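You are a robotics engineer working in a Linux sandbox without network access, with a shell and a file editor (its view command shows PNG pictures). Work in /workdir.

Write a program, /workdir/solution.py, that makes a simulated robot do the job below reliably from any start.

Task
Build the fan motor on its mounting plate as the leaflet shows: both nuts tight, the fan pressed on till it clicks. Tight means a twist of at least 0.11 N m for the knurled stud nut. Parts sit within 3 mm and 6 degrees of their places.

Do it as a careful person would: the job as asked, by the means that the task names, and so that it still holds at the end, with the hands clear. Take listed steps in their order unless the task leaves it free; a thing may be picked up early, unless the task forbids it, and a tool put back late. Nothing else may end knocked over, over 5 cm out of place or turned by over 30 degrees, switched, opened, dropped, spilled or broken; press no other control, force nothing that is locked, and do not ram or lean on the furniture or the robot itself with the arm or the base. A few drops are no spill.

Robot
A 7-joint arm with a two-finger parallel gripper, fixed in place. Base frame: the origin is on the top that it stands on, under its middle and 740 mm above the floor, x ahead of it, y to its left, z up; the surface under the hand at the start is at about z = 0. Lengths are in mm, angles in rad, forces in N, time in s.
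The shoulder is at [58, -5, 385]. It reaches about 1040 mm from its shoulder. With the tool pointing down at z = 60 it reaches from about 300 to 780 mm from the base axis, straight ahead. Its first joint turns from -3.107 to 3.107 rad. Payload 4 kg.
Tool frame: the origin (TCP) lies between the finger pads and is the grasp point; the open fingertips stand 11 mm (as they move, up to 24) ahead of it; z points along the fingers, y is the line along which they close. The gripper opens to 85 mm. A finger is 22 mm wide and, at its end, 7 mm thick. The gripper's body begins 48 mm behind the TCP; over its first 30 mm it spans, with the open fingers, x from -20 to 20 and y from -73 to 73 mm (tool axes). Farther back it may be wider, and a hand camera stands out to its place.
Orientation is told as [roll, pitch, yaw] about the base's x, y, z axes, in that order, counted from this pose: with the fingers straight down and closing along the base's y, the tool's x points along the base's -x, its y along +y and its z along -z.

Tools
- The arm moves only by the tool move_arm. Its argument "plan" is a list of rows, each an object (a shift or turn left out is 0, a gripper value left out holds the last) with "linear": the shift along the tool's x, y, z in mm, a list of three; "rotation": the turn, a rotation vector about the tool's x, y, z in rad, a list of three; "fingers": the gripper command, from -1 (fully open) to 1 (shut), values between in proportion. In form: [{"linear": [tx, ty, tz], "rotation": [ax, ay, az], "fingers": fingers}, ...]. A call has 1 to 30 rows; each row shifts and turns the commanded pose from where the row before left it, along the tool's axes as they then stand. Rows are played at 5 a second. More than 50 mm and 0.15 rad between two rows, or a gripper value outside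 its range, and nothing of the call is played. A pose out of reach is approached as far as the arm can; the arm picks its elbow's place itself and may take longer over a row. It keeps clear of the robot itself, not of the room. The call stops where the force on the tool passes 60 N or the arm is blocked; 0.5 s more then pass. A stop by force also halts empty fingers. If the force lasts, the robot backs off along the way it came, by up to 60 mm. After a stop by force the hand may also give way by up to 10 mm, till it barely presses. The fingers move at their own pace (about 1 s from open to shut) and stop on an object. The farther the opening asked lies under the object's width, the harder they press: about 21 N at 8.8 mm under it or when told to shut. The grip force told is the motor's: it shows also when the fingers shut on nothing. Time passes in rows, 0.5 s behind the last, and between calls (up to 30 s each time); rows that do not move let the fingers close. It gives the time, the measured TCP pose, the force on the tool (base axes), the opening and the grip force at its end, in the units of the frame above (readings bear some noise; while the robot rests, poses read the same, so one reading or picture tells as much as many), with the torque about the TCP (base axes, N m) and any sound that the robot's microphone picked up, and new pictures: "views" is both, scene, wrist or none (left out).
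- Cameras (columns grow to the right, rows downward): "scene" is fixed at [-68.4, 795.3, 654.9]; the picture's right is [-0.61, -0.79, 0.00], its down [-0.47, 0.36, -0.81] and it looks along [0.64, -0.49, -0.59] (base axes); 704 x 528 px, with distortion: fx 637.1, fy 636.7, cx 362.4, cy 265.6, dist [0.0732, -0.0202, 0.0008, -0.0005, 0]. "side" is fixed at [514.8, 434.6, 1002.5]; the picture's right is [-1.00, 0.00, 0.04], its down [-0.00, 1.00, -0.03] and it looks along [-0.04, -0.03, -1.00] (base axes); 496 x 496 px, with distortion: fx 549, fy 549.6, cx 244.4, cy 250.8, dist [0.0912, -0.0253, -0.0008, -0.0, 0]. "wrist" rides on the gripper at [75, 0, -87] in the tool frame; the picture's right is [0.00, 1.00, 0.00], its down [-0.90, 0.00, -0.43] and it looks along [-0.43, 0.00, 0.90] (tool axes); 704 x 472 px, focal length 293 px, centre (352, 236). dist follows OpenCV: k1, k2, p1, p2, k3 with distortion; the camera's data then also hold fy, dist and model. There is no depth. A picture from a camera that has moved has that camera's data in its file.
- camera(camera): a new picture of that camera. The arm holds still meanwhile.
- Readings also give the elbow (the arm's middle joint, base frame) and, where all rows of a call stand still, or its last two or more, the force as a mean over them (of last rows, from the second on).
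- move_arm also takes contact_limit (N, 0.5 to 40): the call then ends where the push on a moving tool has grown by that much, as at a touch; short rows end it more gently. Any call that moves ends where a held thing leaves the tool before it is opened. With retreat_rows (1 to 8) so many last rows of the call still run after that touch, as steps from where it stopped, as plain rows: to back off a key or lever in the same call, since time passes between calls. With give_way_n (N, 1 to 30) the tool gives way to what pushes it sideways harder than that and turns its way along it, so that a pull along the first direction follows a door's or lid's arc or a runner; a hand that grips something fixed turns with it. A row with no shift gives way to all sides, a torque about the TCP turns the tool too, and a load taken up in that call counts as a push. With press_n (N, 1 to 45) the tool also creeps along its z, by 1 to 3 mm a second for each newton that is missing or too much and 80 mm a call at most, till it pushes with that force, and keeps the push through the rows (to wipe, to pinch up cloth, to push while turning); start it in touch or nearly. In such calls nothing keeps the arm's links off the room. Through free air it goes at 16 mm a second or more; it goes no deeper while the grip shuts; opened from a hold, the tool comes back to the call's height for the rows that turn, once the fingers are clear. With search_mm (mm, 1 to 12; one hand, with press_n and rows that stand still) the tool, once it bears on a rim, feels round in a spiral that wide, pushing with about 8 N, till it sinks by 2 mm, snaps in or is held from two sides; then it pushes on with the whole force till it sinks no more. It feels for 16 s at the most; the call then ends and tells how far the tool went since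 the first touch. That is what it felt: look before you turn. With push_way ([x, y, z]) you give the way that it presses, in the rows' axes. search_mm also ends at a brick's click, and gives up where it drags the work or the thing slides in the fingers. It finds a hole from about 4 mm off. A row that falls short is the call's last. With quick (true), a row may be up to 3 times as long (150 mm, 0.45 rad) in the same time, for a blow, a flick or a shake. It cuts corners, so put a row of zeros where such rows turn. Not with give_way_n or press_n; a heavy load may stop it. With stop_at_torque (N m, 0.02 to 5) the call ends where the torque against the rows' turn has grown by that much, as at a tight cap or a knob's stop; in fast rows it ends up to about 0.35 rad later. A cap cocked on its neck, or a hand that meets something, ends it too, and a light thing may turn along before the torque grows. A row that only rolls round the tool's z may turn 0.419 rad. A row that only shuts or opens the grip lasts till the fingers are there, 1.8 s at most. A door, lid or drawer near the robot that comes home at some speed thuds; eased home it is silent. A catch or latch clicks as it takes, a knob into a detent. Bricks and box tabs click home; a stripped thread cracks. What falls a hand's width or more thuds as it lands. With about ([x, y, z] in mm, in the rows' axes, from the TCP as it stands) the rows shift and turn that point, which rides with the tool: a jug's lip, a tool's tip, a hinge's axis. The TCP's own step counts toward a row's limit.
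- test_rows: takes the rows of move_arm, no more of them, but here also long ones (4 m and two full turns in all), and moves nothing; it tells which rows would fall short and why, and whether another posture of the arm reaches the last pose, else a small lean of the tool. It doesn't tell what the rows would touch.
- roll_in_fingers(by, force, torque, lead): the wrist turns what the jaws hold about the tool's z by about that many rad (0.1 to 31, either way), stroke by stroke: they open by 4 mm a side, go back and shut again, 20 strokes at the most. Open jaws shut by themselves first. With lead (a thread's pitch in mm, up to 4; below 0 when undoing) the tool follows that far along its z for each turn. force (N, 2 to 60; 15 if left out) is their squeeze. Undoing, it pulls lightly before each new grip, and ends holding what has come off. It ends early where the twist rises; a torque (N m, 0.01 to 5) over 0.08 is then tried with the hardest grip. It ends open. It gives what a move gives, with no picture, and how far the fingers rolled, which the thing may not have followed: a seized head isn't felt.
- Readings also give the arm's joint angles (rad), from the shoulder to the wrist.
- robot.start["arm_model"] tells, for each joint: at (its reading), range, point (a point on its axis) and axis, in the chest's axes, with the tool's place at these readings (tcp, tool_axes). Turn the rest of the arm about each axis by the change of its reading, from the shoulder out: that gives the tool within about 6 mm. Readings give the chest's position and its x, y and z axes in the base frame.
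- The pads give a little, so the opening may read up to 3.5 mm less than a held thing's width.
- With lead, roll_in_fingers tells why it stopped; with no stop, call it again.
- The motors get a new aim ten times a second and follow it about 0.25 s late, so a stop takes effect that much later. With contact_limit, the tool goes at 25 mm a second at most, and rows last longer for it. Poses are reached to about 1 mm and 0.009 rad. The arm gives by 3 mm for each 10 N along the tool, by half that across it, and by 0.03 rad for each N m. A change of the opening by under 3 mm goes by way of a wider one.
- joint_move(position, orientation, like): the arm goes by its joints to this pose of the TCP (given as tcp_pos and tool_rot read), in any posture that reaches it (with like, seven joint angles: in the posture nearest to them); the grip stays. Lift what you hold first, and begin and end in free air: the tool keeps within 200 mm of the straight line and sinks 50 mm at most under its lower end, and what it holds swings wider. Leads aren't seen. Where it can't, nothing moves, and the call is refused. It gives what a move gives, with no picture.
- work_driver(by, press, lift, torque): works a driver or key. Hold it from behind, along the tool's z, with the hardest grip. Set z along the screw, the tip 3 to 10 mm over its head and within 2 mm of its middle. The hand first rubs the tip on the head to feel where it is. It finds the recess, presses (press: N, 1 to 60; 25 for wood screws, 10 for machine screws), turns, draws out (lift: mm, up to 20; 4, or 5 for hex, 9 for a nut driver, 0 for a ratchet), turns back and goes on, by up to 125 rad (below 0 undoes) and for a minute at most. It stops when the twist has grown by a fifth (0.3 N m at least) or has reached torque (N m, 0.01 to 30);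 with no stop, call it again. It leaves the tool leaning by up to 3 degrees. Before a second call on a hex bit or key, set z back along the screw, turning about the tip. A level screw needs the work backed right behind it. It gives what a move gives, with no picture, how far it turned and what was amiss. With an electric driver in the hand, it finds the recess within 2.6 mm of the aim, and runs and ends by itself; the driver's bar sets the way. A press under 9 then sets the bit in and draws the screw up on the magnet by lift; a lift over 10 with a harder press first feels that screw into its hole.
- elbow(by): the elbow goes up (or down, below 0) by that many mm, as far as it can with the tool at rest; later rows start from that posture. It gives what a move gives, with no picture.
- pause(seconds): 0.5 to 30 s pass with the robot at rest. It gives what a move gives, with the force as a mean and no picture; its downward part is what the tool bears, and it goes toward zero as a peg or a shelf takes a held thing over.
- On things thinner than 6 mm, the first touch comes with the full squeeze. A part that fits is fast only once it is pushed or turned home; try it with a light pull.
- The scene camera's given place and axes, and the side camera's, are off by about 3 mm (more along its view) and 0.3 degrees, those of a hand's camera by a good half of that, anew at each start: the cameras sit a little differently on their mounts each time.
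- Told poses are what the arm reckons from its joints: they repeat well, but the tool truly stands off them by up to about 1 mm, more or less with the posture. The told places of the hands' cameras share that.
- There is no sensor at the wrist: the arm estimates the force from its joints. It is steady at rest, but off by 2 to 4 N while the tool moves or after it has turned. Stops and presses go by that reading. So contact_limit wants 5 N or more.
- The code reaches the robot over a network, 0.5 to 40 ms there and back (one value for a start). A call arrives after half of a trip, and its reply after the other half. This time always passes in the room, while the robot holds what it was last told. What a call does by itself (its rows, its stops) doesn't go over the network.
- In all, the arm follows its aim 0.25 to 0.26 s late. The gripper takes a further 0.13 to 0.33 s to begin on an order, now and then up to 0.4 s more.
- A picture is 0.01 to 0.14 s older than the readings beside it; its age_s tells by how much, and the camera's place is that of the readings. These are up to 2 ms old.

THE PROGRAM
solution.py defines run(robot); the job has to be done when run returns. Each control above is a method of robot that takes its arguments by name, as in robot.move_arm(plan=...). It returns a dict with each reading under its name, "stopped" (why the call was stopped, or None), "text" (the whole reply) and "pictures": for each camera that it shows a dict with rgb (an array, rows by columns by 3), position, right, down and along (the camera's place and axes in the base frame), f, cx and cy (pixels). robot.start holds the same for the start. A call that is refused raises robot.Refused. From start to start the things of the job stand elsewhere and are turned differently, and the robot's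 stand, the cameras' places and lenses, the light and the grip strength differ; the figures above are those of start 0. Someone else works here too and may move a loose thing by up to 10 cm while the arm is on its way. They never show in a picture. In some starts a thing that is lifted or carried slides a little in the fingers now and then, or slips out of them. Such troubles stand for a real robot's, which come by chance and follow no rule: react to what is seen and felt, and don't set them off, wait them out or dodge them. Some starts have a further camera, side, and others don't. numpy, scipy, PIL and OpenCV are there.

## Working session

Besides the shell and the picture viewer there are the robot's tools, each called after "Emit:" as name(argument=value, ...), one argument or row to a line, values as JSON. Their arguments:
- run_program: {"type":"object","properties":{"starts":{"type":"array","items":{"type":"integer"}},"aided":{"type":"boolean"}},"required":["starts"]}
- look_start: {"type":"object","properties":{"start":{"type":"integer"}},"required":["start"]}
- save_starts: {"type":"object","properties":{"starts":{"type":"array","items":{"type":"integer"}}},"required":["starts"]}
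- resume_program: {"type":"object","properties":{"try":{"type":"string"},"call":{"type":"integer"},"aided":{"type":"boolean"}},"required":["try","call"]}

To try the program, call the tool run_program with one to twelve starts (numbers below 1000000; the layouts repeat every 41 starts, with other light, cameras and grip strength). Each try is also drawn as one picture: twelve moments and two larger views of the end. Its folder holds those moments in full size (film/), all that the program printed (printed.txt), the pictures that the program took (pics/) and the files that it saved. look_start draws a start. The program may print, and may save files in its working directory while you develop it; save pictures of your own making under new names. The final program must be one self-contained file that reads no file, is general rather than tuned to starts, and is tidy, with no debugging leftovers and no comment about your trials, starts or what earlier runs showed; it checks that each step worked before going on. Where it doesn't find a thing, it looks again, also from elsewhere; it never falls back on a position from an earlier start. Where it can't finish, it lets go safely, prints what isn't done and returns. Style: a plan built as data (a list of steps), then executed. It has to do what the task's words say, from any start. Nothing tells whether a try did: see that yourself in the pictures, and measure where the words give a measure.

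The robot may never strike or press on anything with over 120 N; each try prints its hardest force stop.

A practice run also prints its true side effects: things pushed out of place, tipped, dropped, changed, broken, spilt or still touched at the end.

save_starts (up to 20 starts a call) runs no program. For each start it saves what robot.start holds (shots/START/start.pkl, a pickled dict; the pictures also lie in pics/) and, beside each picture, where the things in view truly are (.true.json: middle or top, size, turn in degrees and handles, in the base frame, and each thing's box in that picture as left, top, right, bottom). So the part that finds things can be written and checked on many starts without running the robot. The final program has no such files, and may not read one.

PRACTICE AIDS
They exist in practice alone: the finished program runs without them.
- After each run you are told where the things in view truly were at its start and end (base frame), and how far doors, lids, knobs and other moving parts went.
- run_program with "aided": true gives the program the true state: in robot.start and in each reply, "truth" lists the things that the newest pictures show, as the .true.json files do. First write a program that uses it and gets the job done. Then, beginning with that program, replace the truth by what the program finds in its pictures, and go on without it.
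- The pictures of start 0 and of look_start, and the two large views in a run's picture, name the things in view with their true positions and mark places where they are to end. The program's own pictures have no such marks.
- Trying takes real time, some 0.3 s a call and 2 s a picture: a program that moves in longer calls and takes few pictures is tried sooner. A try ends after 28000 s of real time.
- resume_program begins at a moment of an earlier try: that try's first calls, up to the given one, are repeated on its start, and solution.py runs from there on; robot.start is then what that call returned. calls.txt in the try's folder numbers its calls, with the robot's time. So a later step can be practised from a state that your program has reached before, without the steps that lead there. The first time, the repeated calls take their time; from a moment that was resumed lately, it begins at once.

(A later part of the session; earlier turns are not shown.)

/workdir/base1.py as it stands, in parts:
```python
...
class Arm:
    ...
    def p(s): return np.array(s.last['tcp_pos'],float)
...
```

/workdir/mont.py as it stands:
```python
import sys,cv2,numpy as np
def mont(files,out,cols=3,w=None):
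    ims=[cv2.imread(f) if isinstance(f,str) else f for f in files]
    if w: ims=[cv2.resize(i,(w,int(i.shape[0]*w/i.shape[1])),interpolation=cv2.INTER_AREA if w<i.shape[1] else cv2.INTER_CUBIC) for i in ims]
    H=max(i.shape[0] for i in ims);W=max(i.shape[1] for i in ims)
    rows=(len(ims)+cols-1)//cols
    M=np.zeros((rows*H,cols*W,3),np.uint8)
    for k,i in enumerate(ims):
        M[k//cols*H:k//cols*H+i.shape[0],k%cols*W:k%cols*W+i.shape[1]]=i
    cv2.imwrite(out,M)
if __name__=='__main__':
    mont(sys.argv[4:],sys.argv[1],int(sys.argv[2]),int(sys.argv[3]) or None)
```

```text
truly, at the start (base frame, mm): bearing bracket middle [719.0, 363.0, 19.0], turned 166.0 degrees; bearing bracket middle [618.0, 388.0, 19.0], turned 166.0 degrees; stud spacer middle [316.0, 262.0, 15.0], turned 176.0 degrees; stud spacer middle [274.0, 265.0, 15.0], turned 176.0 degrees; stud spacer middle [320.0, 308.0, 15.0], turned 176.0 degrees; stud spacer middle [278.0, 312.0, 15.0], turned 176.0 degrees; laminated motor frame middle [696.0, 276.0, 17.0], turned 166.0 degrees; field coil middle [599.0, 299.0, 24.0], turned 172.0 degrees; rotor middle [187.0, 381.0, 63.0], turned 176.0 degrees; knurled stud nut middle [315.0, 369.0, 14.0], turned 176.0 degrees; knurled stud nut middle [263.0, 373.0, 14.0], turned 176.0 degrees; fan middle [188.0, 293.0, 21.0], turned 176.0 degrees; motor leaflet middle [444.0, 64.0, 133.0], turned 179.0 degrees; motor mounting plate middle [440.0, 320.0, 52.0], turned 180.0 degrees; core board middle [656.0, 321.0, 8.0], turned 166.0 degrees
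truly, at the end (base frame, mm): bearing bracket middle [441.0, 304.0, 84.0], turned 180.0 degrees; bearing bracket middle [441.0, 304.0, 30.0], turned 180.0 degrees; stud spacer middle [411.0, 304.0, 41.0], turned 174.0 degrees; stud spacer middle [470.0, 304.0, 41.0], turned 175.0 degrees; stud spacer middle [412.0, 304.0, 73.0], turned 175.0 degrees; stud spacer middle [470.0, 304.0, 73.0], turned 175.0 degrees; laminated motor frame middle [440.0, 319.0, 57.0], turned -180.0 degrees; field coil middle [440.0, 345.0, 57.0], turned -180.0 degrees; rotor middle [441.0, 304.0, 73.0], turned 175.0 degrees; knurled stud nut middle [315.0, 369.0, 14.0], turned 176.0 degrees; knurled stud nut middle [469.0, 304.0, 99.0], turned 175.0 degrees; fan middle [188.0, 293.0, 21.0], turned 176.0 degrees; motor mounting plate middle [440.0, 320.0, 52.0], turned 180.0 degrees; core board middle [656.0, 321.0, 8.0], turned 166.0 degrees; motor leaflet middle [444.0, 64.0, 133.0], turned 179.0 degrees; rotor board middle [241.0, 323.0, 12.0], turned 176.0 degrees
   7.2 jm         [439.7, 289.7, 380.3] e [0. 0. 0.] [0 0 0] F [1.0, 1.0, -0.2] T [-0.09, 0.01, -0.02] w 85.1 0.0 
[0.295, 0.487, -0.574, 1.384, 0.265, 1.346, 0.691]
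0bracket 43.2 [([0, 0, 112], 180, 0)] -0.1 0.4 [([0, 0, 30], 180, 0)] 48
1spacer 43.8 [([29, 0, 114], 175, 0)] -0.7 -0.1 [([29, 0, 41], 175, 0)] 75
2spacer 44.0 [([-29, 0, 116], 175, 0)] 0.1 -0.4 [([-29, 0, 41], 175, 0)] 102
 127.0 STOP       [440.5, 303.0, 78.9] e [0.5 0.1 7.5] [6 3 1] F [0.1, 0.1, -3.2] T [-0.12, 0.12, 0.08] w 41.9 43.8 ["stopped in row 5: the force on the tool changed by as much as was asked; the commanded pose now lies on the row's line, as far along as the tool got"]
3frame 43.8 [([0, 16, 111], -180, 1)] 0.0 5.5 [([0, 16, 57], -180, 0)] 132
4coil 44.0 [([-1, 41, 78], 180, 0)] -0.4 0.9 [([0, 41, 57], 180, 0)] 160
5rotor 42.4 [([1, 0, 100], 175, 0)] 0.4 -0.6 [([1, 0, 73], 175, 0)] 190
 209.5 STOP       [469.3, 304.1, 130.0] e [ 0.3  0.1 32.5] [ 2  2 -1] F [-0.8, -0.7, -0.7] T [-0.05, 0.0, -0.06] w 12.9 44.2 ["stopped in row 3: the force on the tool changed by as much as was asked; the commanded pose now lies on the row's line, as far along as the tool got"]
6spacer 44.1 [([30, 0, 115], 175, 0)] 2.3 -0.2 [([30, 0, 73], 175, 0)] 224
7spacer 44.3 [([-29, 0, 115], 175, 0)] -0.2 0.1 [([-28, 0, 73], 175, 0)] 248
8bracket 44.0 [([0, 0, 134], -180, 1)] 0.3 -0.1 [([1, 0, 84], -180, 0)] 278
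9nut 43.6 [([29, -1, 114], 175, 0)] 0.4 -0.2 Traceback (most recent call last):
  File "<frozen runpy>", line 203, in _run_module_as_main
  File "<frozen runpy>", line 88, in _run_code
  File "solution.py", line 60, in run
    try: job(a,robot)
         ~~~^^^^^^^^^
  File "solution.py", line 126, in job
    a.sync(); a.go(c,down(.78),turn=.4); a.grip(0)
              ~~~~^^^^^^^^^^^^^^^^^^^^^
  File "solution.py", line 50, in go
    l=Arm.go(s,p,R,**k)
  File "solution.py", line 34, in go
    s.last=s.r.move_arm(plan=rows[i:i+30],**k)
           ~~~~~~~~~~~~^^^^^^^^^^^^^^^^^^^^^^^
           ~~~~~~~~~~~~^^
Refused: row 1 steps farther than a row can; nothing moved

start 9: the program crashed; ended at 556 s after 459 calls; force stops 0; side effects: none; picture: runs/014_start9/film.png
truly, at the start (base frame, mm): bearing bracket middle [676.0, 374.0, 19.0], turned -170.0 degrees; bearing bracket middle [573.0, 357.0, 19.0], turned -170.0 degrees; stud spacer middle [314.0, 237.0, 15.0], turned 177.0 degrees; stud spacer middle [272.0, 239.0, 15.0], turned 177.0 degrees; stud spacer middle [316.0, 284.0, 15.0], turned 177.0 degrees; stud spacer middle [274.0, 286.0, 15.0], turned 177.0 degrees; laminated motor frame middle [689.0, 285.0, 17.0], turned -170.0 degrees; field coil middle [591.0, 267.0, 24.0], turned -164.0 degrees; rotor middle [181.0, 353.0, 63.0], turned 177.0 degrees; knurled stud nut middle [309.0, 344.0, 14.0], turned 177.0 degrees; knurled stud nut middle [257.0, 347.0, 14.0], turned 177.0 degrees; fan middle [185.0, 264.0, 21.0], turned 177.0 degrees; motor leaflet middle [431.0, 54.0, 133.0], turned 170.0 degrees; motor mounting plate middle [440.0, 320.0, 52.0], turned 180.0 degrees; core board middle [634.0, 310.0, 8.0], turned -170.0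 degrees; rotor board middle [237.0, 296.0, 12.0], turned 177.0 degrees
truly, at the end (base frame, mm): bearing bracket middle [443.0, 302.0, 84.0], turned 176.0 degrees; bearing bracket middle [443.0, 302.0, 30.0], turned 177.0 degrees; stud spacer middle [414.0, 303.0, 41.0], turned 173.0 degrees; stud spacer middle [472.0, 300.0, 41.0], turned 171.0 degrees; stud spacer middle [414.0, 304.0, 73.0], turned 173.0 degrees; stud spacer middle [472.0, 300.0, 73.0], turned 173.0 degrees; laminated motor frame middle [444.0, 317.0, 57.0], turned 176.0 degrees; field coil middle [446.0, 343.0, 57.0], turned 176.0 degrees; rotor middle [443.0, 302.0, 73.0], turned 173.0 degrees; knurled stud nut middle [309.0, 345.0, 14.0], turned 177.0 degrees; knurled stud nut middle [472.0, 300.0, 94.0], turned 147.0 degrees; fan middle [185.0, 264.0, 21.0], turned 177.0 degrees; motor mounting plate middle [444.0, 318.0, 52.0], turned 177.0 degrees; core board middle [634.0, 310.0, 8.0], turned -170.0 degrees; motor leaflet middle [431.0, 54.0, 133.0], turned 170.0 degrees; rotor board middle [237.0, 296.0, 12.0], turned 177.0 degrees
line, as far along as the tool got"]
3frame 35.4 [([0, 16, 116], 180, 0)] 0.1 4.5 [([0, 16, 57], 180, 0)] 128
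4coil 35.8 [([0, 42, 80], -180, 1)] 0.1 0.8 [([0, 42, 57], 180, 0)] 153
5rotor 35.0 [([0, 0, 100], 177, 0)] -0.4 -0.7 [([0, 0, 73], 177, 0)] 183
6spacer 35.7 [([29, 1, 115], 177, 0)] -0.8 -0.7 [([29, 0, 73], 177, 0)] 208
7spacer 35.4 [([-29, 0, 117], 177, 0)] 0.2 -2.3 [([-29, 0, 73], 177, 0)] 232
 257.0 STOP       [439.9, 304.0, 106.1] e [0.3 0.  4.9] [-2  0  0] F [3.3, 0.0, 1.7] T [-0.05, 0.54, 0.0] w 24.1 36.2 ["stopped in row 5: the force on the tool changed by as much as was asked; the commanded pose now lies on the row's line, as far along as the tool got"]
8bracket 35.7 [([0, 0, 132], 180, 0)] -0.3 2.9 [([0, 0, 84], 180, 0)] 263
9nut 35.5 [([29, 0, 114], 177, 0)] -0.7 -0.2  423.9 SHORT      [465.1, 304.9, 117.2] e [-3.9  0.9  0.8] [-5  5 -3] F [1.3, -4.5, 1.7] T [0.27, 0.04, -0.04] w 21.1 1.6 
 433.1 SHORT      [465.7, 301.1, 116.0] e [-3.3 -2.9 -0.4] [-1  1 -5] F [-3.0, -3.7, 1.4] T [0.57, -0.58, -0.05] w 20.7 0.1 
 442.6 SHORT      [467.0, 299.6, 116.4] e [-2.  -4.4 -0. ] [-11   4   2] F [0.5, -0.1, 0.6] T [0.08, 0.09, 0.11] w 20.4 0.1 
 452.2 SHORT      [469.4, 299.0, 116.2] e [ 0.4 -5.  -0.2] [-8 -1 -1] F [1.5, -0.5, 2.3] T [0.19, 0.14, 0.07] w 20.7 0.1 
 504.8 SHORT      [465.4, 300.2, 115.8] e [-3.6 -3.8 -0.6] [ -8   9 -14] F [5.0, -1.8, -0.9] T [0.28, 0.38, -0.15] w 20.7 0.2 
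 514.2 SHORT      [467.6, 298.8, 116.8] e [-1.4 -5.2  0.4] [ 1 -4  2] F [-0.7, -3.1, -2.7] T [0.56, -0.24, 0.16] w 20.7 0.0 
...............XXXX Traceback (most recent call last):
  File "<frozen runpy>", line 203, in _run_module_as_main
  File "<frozen runpy>", line 88, in _run_code
  File "solution.py", line 60, in run
    try: job(a,robot)
         ~~~^^^^^^^^^
  File "solution.py", line 136, in job
    print(hits,end=' '); a.sync(); a.go(c,down(0),turn=.4)
                                   ~~~~^^^^^^^^^^^^^^^^^^^
  File "solution.py", line 50, in go
    l=Arm.go(s,p,R,**k)
  File "solution.py", line 34, in go
    s.last=s.r.move_arm(plan=rows[i:i+30],**k)
           ~~~~~~~~~~~~^^^^^^^^^^^^^^^^^^^^^^^
           ~~~~~~~~~~~~^^
Refused: row 1 steps farther than a row can; nothing moved

start 10: the program crashed; ended at 286 s after 273 calls; force stops 0; side effects: none; picture: runs/014_start10/film.png
truly, at the start (base frame, mm): bearing bracket middle [724.0, 354.0, 19.0], turned -175.0 degrees; bearing bracket middle [621.0, 346.0, 19.0], turned -175.0 degrees; stud spacer middle [305.0, 256.0, 15.0], turned -178.0 degrees; stud spacer middle [263.0, 254.0, 15.0], turned -178.0 degrees; stud spacer middle [303.0, 303.0, 15.0], turned -178.0 degrees; stud spacer middle [261.0, 301.0, 15.0], turned -178.0 degrees; laminated motor frame middle [729.0, 264.0, 17.0], turned -175.0 degrees; field coil middle [630.0, 255.0, 24.0], turned -169.0 degrees; rotor middle [163.0, 360.0, 63.0], turned -178.0 degrees; knurled stud nut middle [291.0, 362.0, 14.0], turned -178.0 degrees; knurled stud nut middle [239.0, 361.0, 14.0], turned -178.0 degrees; fan middle [174.0, 272.0, 21.0], turned -178.0 degrees; motor leaflet middle [457.0, 62.0, 133.0], turned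 -177.0 degrees; motor mounting plate middle [440.0, 320.0, 52.0], turned 180.0 degrees; rotor board middle [223.0, 308.0, 12.0], turned -178.0 degrees; core board middle [677.0, 294.0, 8.0], turned -175.0 degrees
truly, at the end (base frame, mm): bearing bracket middle [440.0, 304.0, 84.0], turned 180.0 degrees; bearing bracket middle [440.0, 304.0, 30.0], turned 180.0 degrees; stud spacer middle [411.0, 304.0, 41.0], turned -178.0 degrees; stud spacer middle [469.0, 304.0, 41.0], turned -178.0 degrees; stud spacer middle [411.0, 303.0, 73.0], turned -178.0 degrees; stud spacer middle [469.0, 304.0, 73.0], turned -178.0 degrees; laminated motor frame middle [441.0, 320.0, 57.0], turned -180.0 degrees; field coil middle [441.0, 346.0, 57.0], turned -180.0 degrees; rotor middle [440.0, 304.0, 73.0], turned -178.0 degrees; knurled stud nut middle [291.0, 362.0, 14.0], turned -178.0 degrees; knurled stud nut middle [469.0, 304.0, 99.0], turned -178.0 degrees; fan middle [174.0, 273.0, 21.0], turned -178.0 degrees; motor mounting plate middle [440.0, 320.0, 52.0], turned 180.0 degrees; motor leaflet middle [457.0, 62.0, 133.0], turned -177.0 degrees; core board middle [677.0, 294.0, 8.0], turned -175.0 degrees; rotor board middle [223.0, 308.0, 12.0], turned -178.0 degrees
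   7.0 jm         [439.7, 289.9, 379.5] e [0. 0. 0.] [0 0 0] F [3.6, 0.5, 1.2] T [-0.14, 0.65, -0.21] w 85.2 0.2 
[0.309, 0.487, -0.55, 1.382, 0.253, 1.347, 0.707]
0bracket 28.1 [([-1, 0, 111], -180, 1)] -0.0 0.1 [([0, 0, 30], 180, 0)] 47
1spacer 27.9 [([28, 0, 115], -178, 0)] -0.3 -0.2 [([29, 0, 41], -178, 0)] 74
2spacer 28.1 [([-30, 0, 114], -178, 1)] -0.3 0.8 [([-29, 0, 41], -178, 0)] 100
3frame 27.7 [([1, 16, 116], 180, 0)] 0.8 0.4 [([1, 16, 57], 180, 0)] 129
4coil 27.8 [([0, 42, 78], 180, 0)] -0.0 0.8 [([0, 42, 57], 180, 0)] 155
5rotor 27.0 [([0, 0, 100], -178, 0)] 0.6 -0.8 [([0, 0, 73], -178, 0)] 184
6spacer 27.2 [([28, 0, 115], -178, 0)] 0.4 -0.5 [([29, 0, 73], -178, 0)] 210
7spacer 27.8 [([-29, 0, 116], -178, 0)] -0.6 -0.3 [([-29, -1, 73], -178, 0)] 236
8bracket 27.7 [([0, 0, 134], 180, 0)] -0.5 0.3 [([0, 0, 84], 180, 0)] 265
9nut 28.2 [([30, 0, 113], -178, 0)] -0.1 -0.0 Traceback (most recent call last):
  File "<frozen runpy>", line 203, in _run_module_as_main
  File "<frozen runpy>", line 88, in _run_code
  File "solution.py", line 60, in run
    try: job(a,robot)
         ~~~^^^^^^^^^
  File "solution.py", line 126, in job
    a.sync(); a.go(c,down(.78),turn=.4); a.grip(0)
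              ~~~~^^^^^^^^^^^^^^^^^^^^^
  File "solution.py", line 50, in go
    l=Arm.go(s,p,R,**k)
  File "solution.py", line 34, in go
    s.last=s.r.move_arm(plan=rows[i:i+30],**k)
           ~~~~~~~~~~~~^^^^^^^^^^^^^^^^^^^^^^^
           ~~~~~~~~~~~~^^
Refused: row 1 steps farther than a row can; nothing moved

start 13: the program ran to its end; ended at 761 s after 624 calls; force stops 0; side effects: none; picture: runs/014_start13/film.png
truly, at the start (base frame, mm): bearing bracket middle [748.0, 381.0, 19.0], turned 172.0 degrees; bearing bracket middle [645.0, 395.0, 19.0], turned 172.0 degrees; stud spacer middle [331.0, 239.0, 15.0], turned 175.0 degrees; stud spacer middle [289.0, 243.0, 15.0], turned 175.0 degrees; stud spacer middle [335.0, 286.0, 15.0], turned 175.0 degrees; stud spacer middle [293.0, 289.0, 15.0], turned 175.0 degrees; laminated motor frame middle [734.0, 292.0, 17.0], turned 172.0 degrees; field coil middle [635.0, 304.0, 24.0], turned 178.0 degrees; rotor middle [202.0, 359.0, 63.0], turned 175.0 degrees; knurled stud nut middle [330.0, 347.0, 14.0], turned 175.0 degrees; knurled stud nut middle [278.0, 351.0, 14.0], turned 175.0 degrees; fan middle [203.0, 271.0, 21.0], turned 175.0 degrees; motor mounting plate middle [490.0, 320.0, 52.0], turned 180.0 degrees; rotor board middle [256.0, 301.0, 12.0], turned 175.0 degrees; motor leaflet middle [467.0, 58.0, 133.0], turned -177.0 degrees; core board middle [689.0, 332.0, 8.0], turned 172.0 degrees
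truly, at the end (base frame, mm): bearing bracket middle [490.0, 304.0, 84.0], turned 180.0 degrees; bearing bracket middle [490.0, 304.0, 30.0], turned 180.0 degrees; stud spacer middle [461.0, 304.0, 41.0], turned 174.0 degrees; stud spacer middle [519.0, 304.0, 41.0], turned 175.0 degrees; stud spacer middle [461.0, 304.0, 73.0], turned 174.0 degrees; stud spacer middle [519.0, 304.0, 73.0], turned 175.0 degrees; laminated motor frame middle [490.0, 320.0, 57.0], turned 180.0 degrees; field coil middle [490.0, 345.0, 57.0], turned 180.0 degrees; rotor middle [490.0, 304.0, 73.0], turned 175.0 degrees; knurled stud nut middle [461.0, 304.0, 94.0], turned 147.0 degrees; knurled stud nut middle [519.0, 304.0, 94.0], turned 149.0 degrees; fan middle [488.0, 304.0, 127.0], turned 176.0 degrees; motor mounting plate middle [490.0, 320.0, 52.0], turned 180.0 degrees; motor leaflet middle [467.0, 58.0, 133.0], turned -177.0 degrees; rotor board middle [256.0, 301.0, 12.0], turned 175.0 degrees; core board middle [689.0, 332.0, 8.0], turned 172.0 degrees
   6.3 jm         [439.6, 289.7, 379.9] e [0. 0. 0.] [0 0 0] F [-0.9, -1.0, 3.0] T [-0.1, 0.51, -0.12] w 85.3 0.0 
[0.305, 0.485, -0.552, 1.382, 0.25, 1.346, 0.709]
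0bracket 34.1 [([0, 0, 111], -180, 0)] -0.2 0.1 [([0, 0, 30], -180, 0)] 48
1spacer 33.7 [([29, 0, 115], 175, 0)] -0.4 -0.3 [([30, 0, 41], 175, 0)] 75
2spacer 33.1 [([-29, 0, 115], 175, 0)] -0.2 -0.2 [([-29, 0, 41], 174, 0)] 103
 114.2 SHORT      [728.4, 274.9, 119.3] e [-2.5 -0.6 -4.3] [-2  6  5] F [-1.0, 0.1, -5.6] T [0.12, -0.26, -0.07] w 42.1 33.2 
 115.2 SHORT      [707.8, 276.1, 170.4] e [1.9 0.6 4.8] [ 2 -7 -2] F [-1.0, 0.2, -3.7] T [0.05, -0.11, -0.03] w 42.1 33.5 
3frame 33.9 [([-1, 16, 116], -180, 0)] -0.6 0.3 [([0, 16, 57], -180, 0)] 132
4coil 33.9 [([0, 42, 79], -180, 0)] 0.3 0.9 [([0, 41, 57], -180, 0)] 160
5rotor 32.6 [([1, 0, 99], 175, 0)] -0.1 -0.1 [([0, 0, 73], 175, 0)] 189
6spacer 34.1 [([29, 0, 115], 175, 0)] -0.4 -0.3 [([30, 0, 73], 175, 0)] 215
7spacer 33.1 [([-30, 0, 116], 175, 0)] 0.1 -0.7 [([-29, 0, 73], 175, 0)] 241
8bracket 34.3 [([0, 0, 134], -180, 0)] -0.1 -0.1 [([0, 0, 84], -180, 0)] 271
9nut 33.2 [([29, 0, 113], 175, 0)] -0.5 -0.4 X........XXXX [([29, 0, 94], 149, 0)] 506
10nut 34.5 [([-30, 0, 114], 175, 0)] -0.1 -0.3 ...X...XX..XX [([-29, 0, 94], 147, 0)] 736
   note 756.1 ['heard: snap']
11fan 33.6 [([-3, 0, 143], 176, 0)] -0.6 -0.2 [([-2, 0, 127], 176, 0)] 760

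start 14: the program crashed; ended at 280 s after 273 calls; force stops 0; side effects: none; picture: runs/014_start14/film.png
truly, at the start (base frame, mm): bearing bracket middle [678.0, 381.0, 19.0], turned -175.0 degrees; bearing bracket middle [575.0, 373.0, 19.0], turned -175.0 degrees; stud spacer middle [290.0, 273.0, 15.0], turned 169.0 degrees; stud spacer middle [248.0, 281.0, 15.0], turned 169.0 degrees; stud spacer middle [299.0, 319.0, 15.0], turned 169.0 degrees; stud spacer middle [258.0, 327.0, 15.0], turned 169.0 degrees; laminated motor frame middle [684.0, 291.0, 17.0], turned -175.0 degrees; field coil middle [584.0, 282.0, 24.0], turned -169.0 degrees; rotor middle [175.0, 406.0, 63.0], turned 169.0 degrees; knurled stud nut middle [301.0, 380.0, 14.0], turned 169.0 degrees; knurled stud nut middle [250.0, 390.0, 14.0], turned 169.0 degrees; fan middle [166.0, 319.0, 21.0], turned 169.0 degrees; motor leaflet middle [423.0, 66.0, 133.0], turned 177.0 degrees; motor mounting plate middle [440.0, 320.0, 52.0], turned 180.0 degrees; core board middle [631.0, 321.0, 8.0], turned -175.0 degrees
truly, at the end (base frame, mm): bearing bracket middle [440.0, 304.0, 84.0], turned 180.0 degrees; bearing bracket middle [440.0, 304.0, 30.0], turned 180.0 degrees; stud spacer middle [411.0, 304.0, 41.0], turned 169.0 degrees; stud spacer middle [469.0, 303.0, 41.0], turned 169.0 degrees; stud spacer middle [411.0, 303.0, 73.0], turned 169.0 degrees; stud spacer middle [469.0, 304.0, 73.0], turned 169.0 degrees; laminated motor frame middle [440.0, 320.0, 57.0], turned -180.0 degrees; field coil middle [440.0, 346.0, 57.0], turned -180.0 degrees; rotor middle [440.0, 304.0, 73.0], turned 169.0 degrees; knurled stud nut middle [301.0, 379.0, 14.0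], turned 169.0 degrees; knurled stud nut middle [469.0, 304.0, 99.0], turned 169.0 degrees; fan middle [204.0, 353.0, 21.0], turned 174.0 degrees; motor mounting plate middle [440.0, 320.0, 52.0], turned 180.0 degrees; core board middle [631.0, 321.0, 8.0], turned -175.0 degrees; motor leaflet middle [423.0, 66.0, 133.0], turned 177.0 degrees; rotor board middle [222.0, 342.0, 12.0], turned 169.0 degrees
   7.1 jm         [439.6, 290.0, 379.7] e [0. 0. 0.] [0 0 0] F [4.7, -1.1, -3.0] T [0.47, 0.42, -0.23] w 85.3 0.0 
[0.305, 0.489, -0.562, 1.381, 0.264, 1.349, 0.7]
0bracket 26.4 [([-1, 0, 113], -180, 0)] 0.5 -0.3 [([0, 0, 30], 180, 0)] 47
1spacer 25.8 [([30, 0, 115], 169, 0)] -0.8 0.1 [([30, 0, 41], 169, 0)] 74
2spacer 26.2 [([-29, -1, 115], 168, 1)] 0.4 -0.5 [([-29, 0, 41], 169, 0)] 99
3frame 25.5 [([-2, 16, 117], 180, 0)] -0.4 0.4 [([0, 16, 57], 180, 0)] 126
4coil 25.8 [([0, 42, 79], -180, 0)] 0.3 0.9 [([0, 42, 57], -180, 0)] 152
5rotor 24.9 [([0, 0, 100], 169, 0)] -0.4 -0.5 [([0, 0, 73], 169, 0)] 180
6spacer 25.9 [([29, 0, 115], 169, 0)] 0.6 -0.6 [([29, 0, 73], 169, 0)] 205
7spacer 26.1 [([-29, 0, 116], 168, 0)] -0.5 -0.7 [([-29, -1, 73], 169, 0)] 230
8bracket 25.6 [([0, 0, 130], -180, 0)] 0.2 2.9 [([0, 0, 84], 180, 0)] 260
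9nut 25.8 [([28, 0, 113], 169, 0)] -0.3 0.6 Traceback (most recent call last):
  File "<frozen runpy>", line 203, in _run_module_as_main
  File "<frozen runpy>", line 88, in _run_code
  File "solution.py", line 60, in run
    try: job(a,robot)
         ~~~^^^^^^^^^
  File "solution.py", line 126, in job
    a.sync(); a.go(c,down(.78),turn=.4); a.grip(0)
              ~~~~^^^^^^^^^^^^^^^^^^^^^
  File "solution.py", line 50, in go
    l=Arm.go(s,p,R,**k)
  File "solution.py", line 34, in go
    s.last=s.r.move_arm(plan=rows[i:i+30],**k)
           ~~~~~~~~~~~~^^^^^^^^^^^^^^^^^^^^^^^
           ~~~~~~~~~~~~^^
Refused: row 1 steps farther than a row can; nothing moved

start 34: the program ran to its end; ended at 151 s after 134 calls; force stops 0; side effects: none; picture: runs/014_start34/film.png
truly, at the start (base frame, mm): bearing bracket middle [692.0, 362.0, 19.0], turned 172.0 degrees; bearing bracket middle [589.0, 376.0, 19.0], turned 172.0 degrees; stud spacer middle [304.0, 302.0, 15.0], turned -174.0 degrees; stud spacer middle [262.0, 297.0, 15.0], turned -174.0 degrees; stud spacer middle [299.0, 348.0, 15.0], turned -174.0 degrees; stud spacer middle [257.0, 344.0, 15.0], turned -174.0 degrees; laminated motor frame middle [677.0, 273.0, 17.0], turned 172.0 degrees; field coil middle [578.0, 286.0, 24.0], turned 178.0 degrees; rotor middle [156.0, 396.0, 63.0], turned -174.0 degrees; knurled stud nut middle [283.0, 407.0, 14.0], turned -174.0 degrees; knurled stud nut middle [232.0, 402.0, 14.0], turned -174.0 degrees; fan middle [172.0, 310.0, 21.0], turned -174.0 degrees; motor leaflet middle [431.0, 85.0, 133.0], turned 179.0 degrees
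truly, at the end (base frame, mm): bearing bracket middle [692.0, 362.0, 19.0], turned 172.0 degrees; bearing bracket middle [441.0, 304.0, 30.0], turned -180.0 degrees; stud spacer middle [411.0, 304.0, 41.0], turned -173.0 degrees; stud spacer middle [469.0, 304.0, 41.0], turned -174.0 degrees; stud spacer middle [299.0, 348.0, 15.0], turned -174.0 degrees; stud spacer middle [257.0, 344.0, 15.0], turned -174.0 degrees; laminated motor frame middle [440.0, 320.0, 57.0], turned 180.0 degrees; field coil middle [612.0, 329.0, 21.0], turned -132.0 degrees; rotor middle [156.0, 397.0, 63.0], turned -174.0 degrees; knurled stud nut middle [283.0, 407.0, 14.0], turned -174.0 degrees; knurled stud nut middle [232.0, 402.0, 14.0], turned -174.0 degrees; fan middle [172.0, 310.0, 21.0], turned -174.0 degrees; motor leaflet middle [431.0, 85.0, 133.0], turned 179.0 degrees; motor mounting plate middle [440.0, 320.0, 52.0], turned 180.0 degrees; core board middle [632.0, 314.0, 8.0], turned 172.0 degrees; rotor board middle [219.0, 348.0, 12.0], turned -174.0 degrees
  10.9 jm         [440.1, 289.7, 380.4] e [0. 0. 0.] [0 0 0] F [-0.6, 1.9, -0.8] T [-0.48, -0.05, -0.21] w 85.1 0.0 
[0.312, 0.482, -0.543, 1.382, 0.25, 1.344, 0.712]
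0bracket 22.6 [([0, 0, 112], -180, 0)] 0.6 0.4 [([1, 0, 30], -180, 0)] 51
1spacer 22.9 [([29, 0, 115], -174, 0)] -0.5 -0.2 [([29, 0, 41], -174, 0)] 79
2spacer 22.7 [([-29, 0, 115], -174, 0)] -0.2 -0.5 [([-29, 0, 41], -173, 0)] 106
3frame 23.1 [([0, 16, 117], 180, 0)] 0.2 0.2 [([0, 16, 57], 180, 0)] 134
 145.0 STOP       [578.2, 286.2, 139.7] e [ 0.2  0.2 -0.3] [-2 -1  4] F [0.9, 0.3, 0.1] T [0.22, 0.1, -0.02] w 0.0 18.5 ['stopped in row 2: the held thing left the tool; the commanded pose is now the measured one']
4coil LOST at [578.2 286.2 139.7]
 145.7 STOP       [578.3, 286.2, 139.8] e [  0.1   0.  -10.2] [0 0 0] F [0.5, 0.5, 0.4] T [0.12, 0.08, 0.03] w 0.0 18.2 ['stopped in row 1: the held thing left the tool; the commanded pose is now the measured one']
    [612.0, 329.0, 21.0] -132.0 90 [8.0, 34.0]
```

```bash
cd /workdir
python - <<'E'
import pickle
from mont import mont
ims=[]
for s in (11,13):
    L={p['name']:p for p in pickle.load(open(f'runs/014_start{s}/log.pkl','rb'))}
    for n in ('0bracket','1spacer','3frame','4coil','5rotor','8bracket','9nut','11fan'):
        ims.append(L[n+'_lo']['rgb'][110:410,202:502,::-1])
mont(ims,'v/a.png',4,450)
E
```

```text
(no output)
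```

View /workdir/v/a.png

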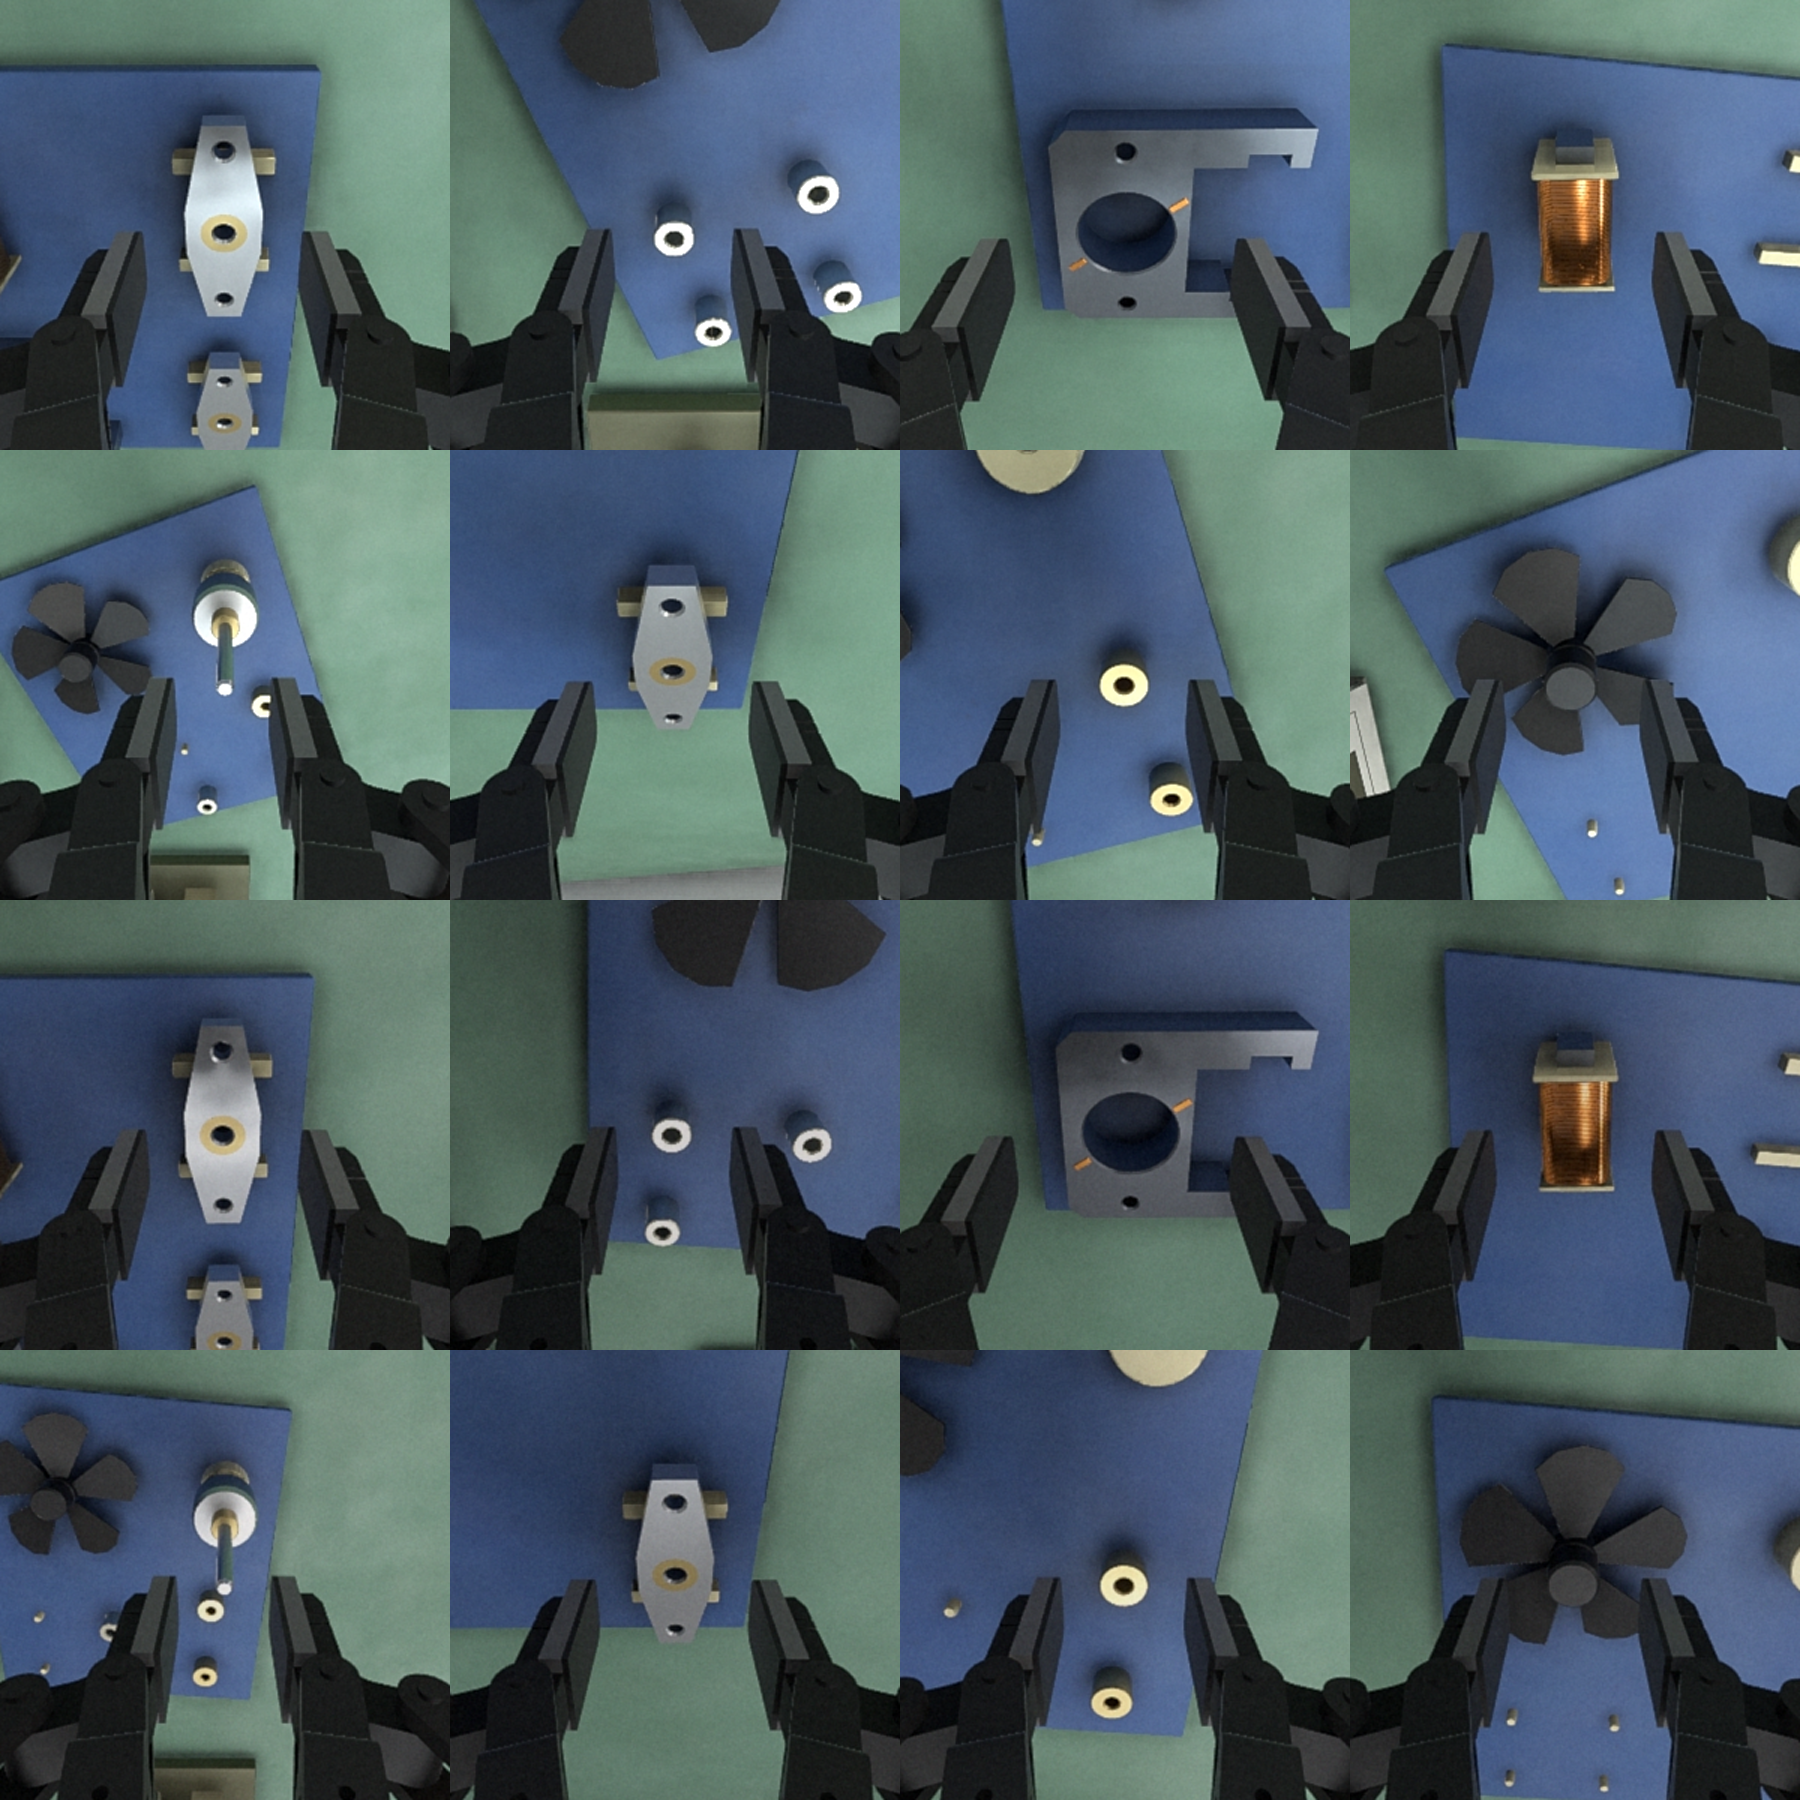

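```bash
cd /workdir && python - <<'E'
import pickle
from mont import mont
ims=[]
L={p['name']:p for p in pickle.load(open(f'runs/014_start11/log.pkl','rb'))}
for n in ('plate-3.1','plate-1.6','plate0.0','0bracket_hover','1spacer_hover','3frame_hover','4coil_hover','5rotor_hover','8bracket_hover','11fan_hover','2spacer_done','4coil_done','7spacer_done','8bracket_done','10nut_done','11fan_done'):
    ims.append(L[n]['rgb'][80:380,202:502,::-1])
mont(ims,'v/a.png',4,450)
E
```

```text
(no output)
```

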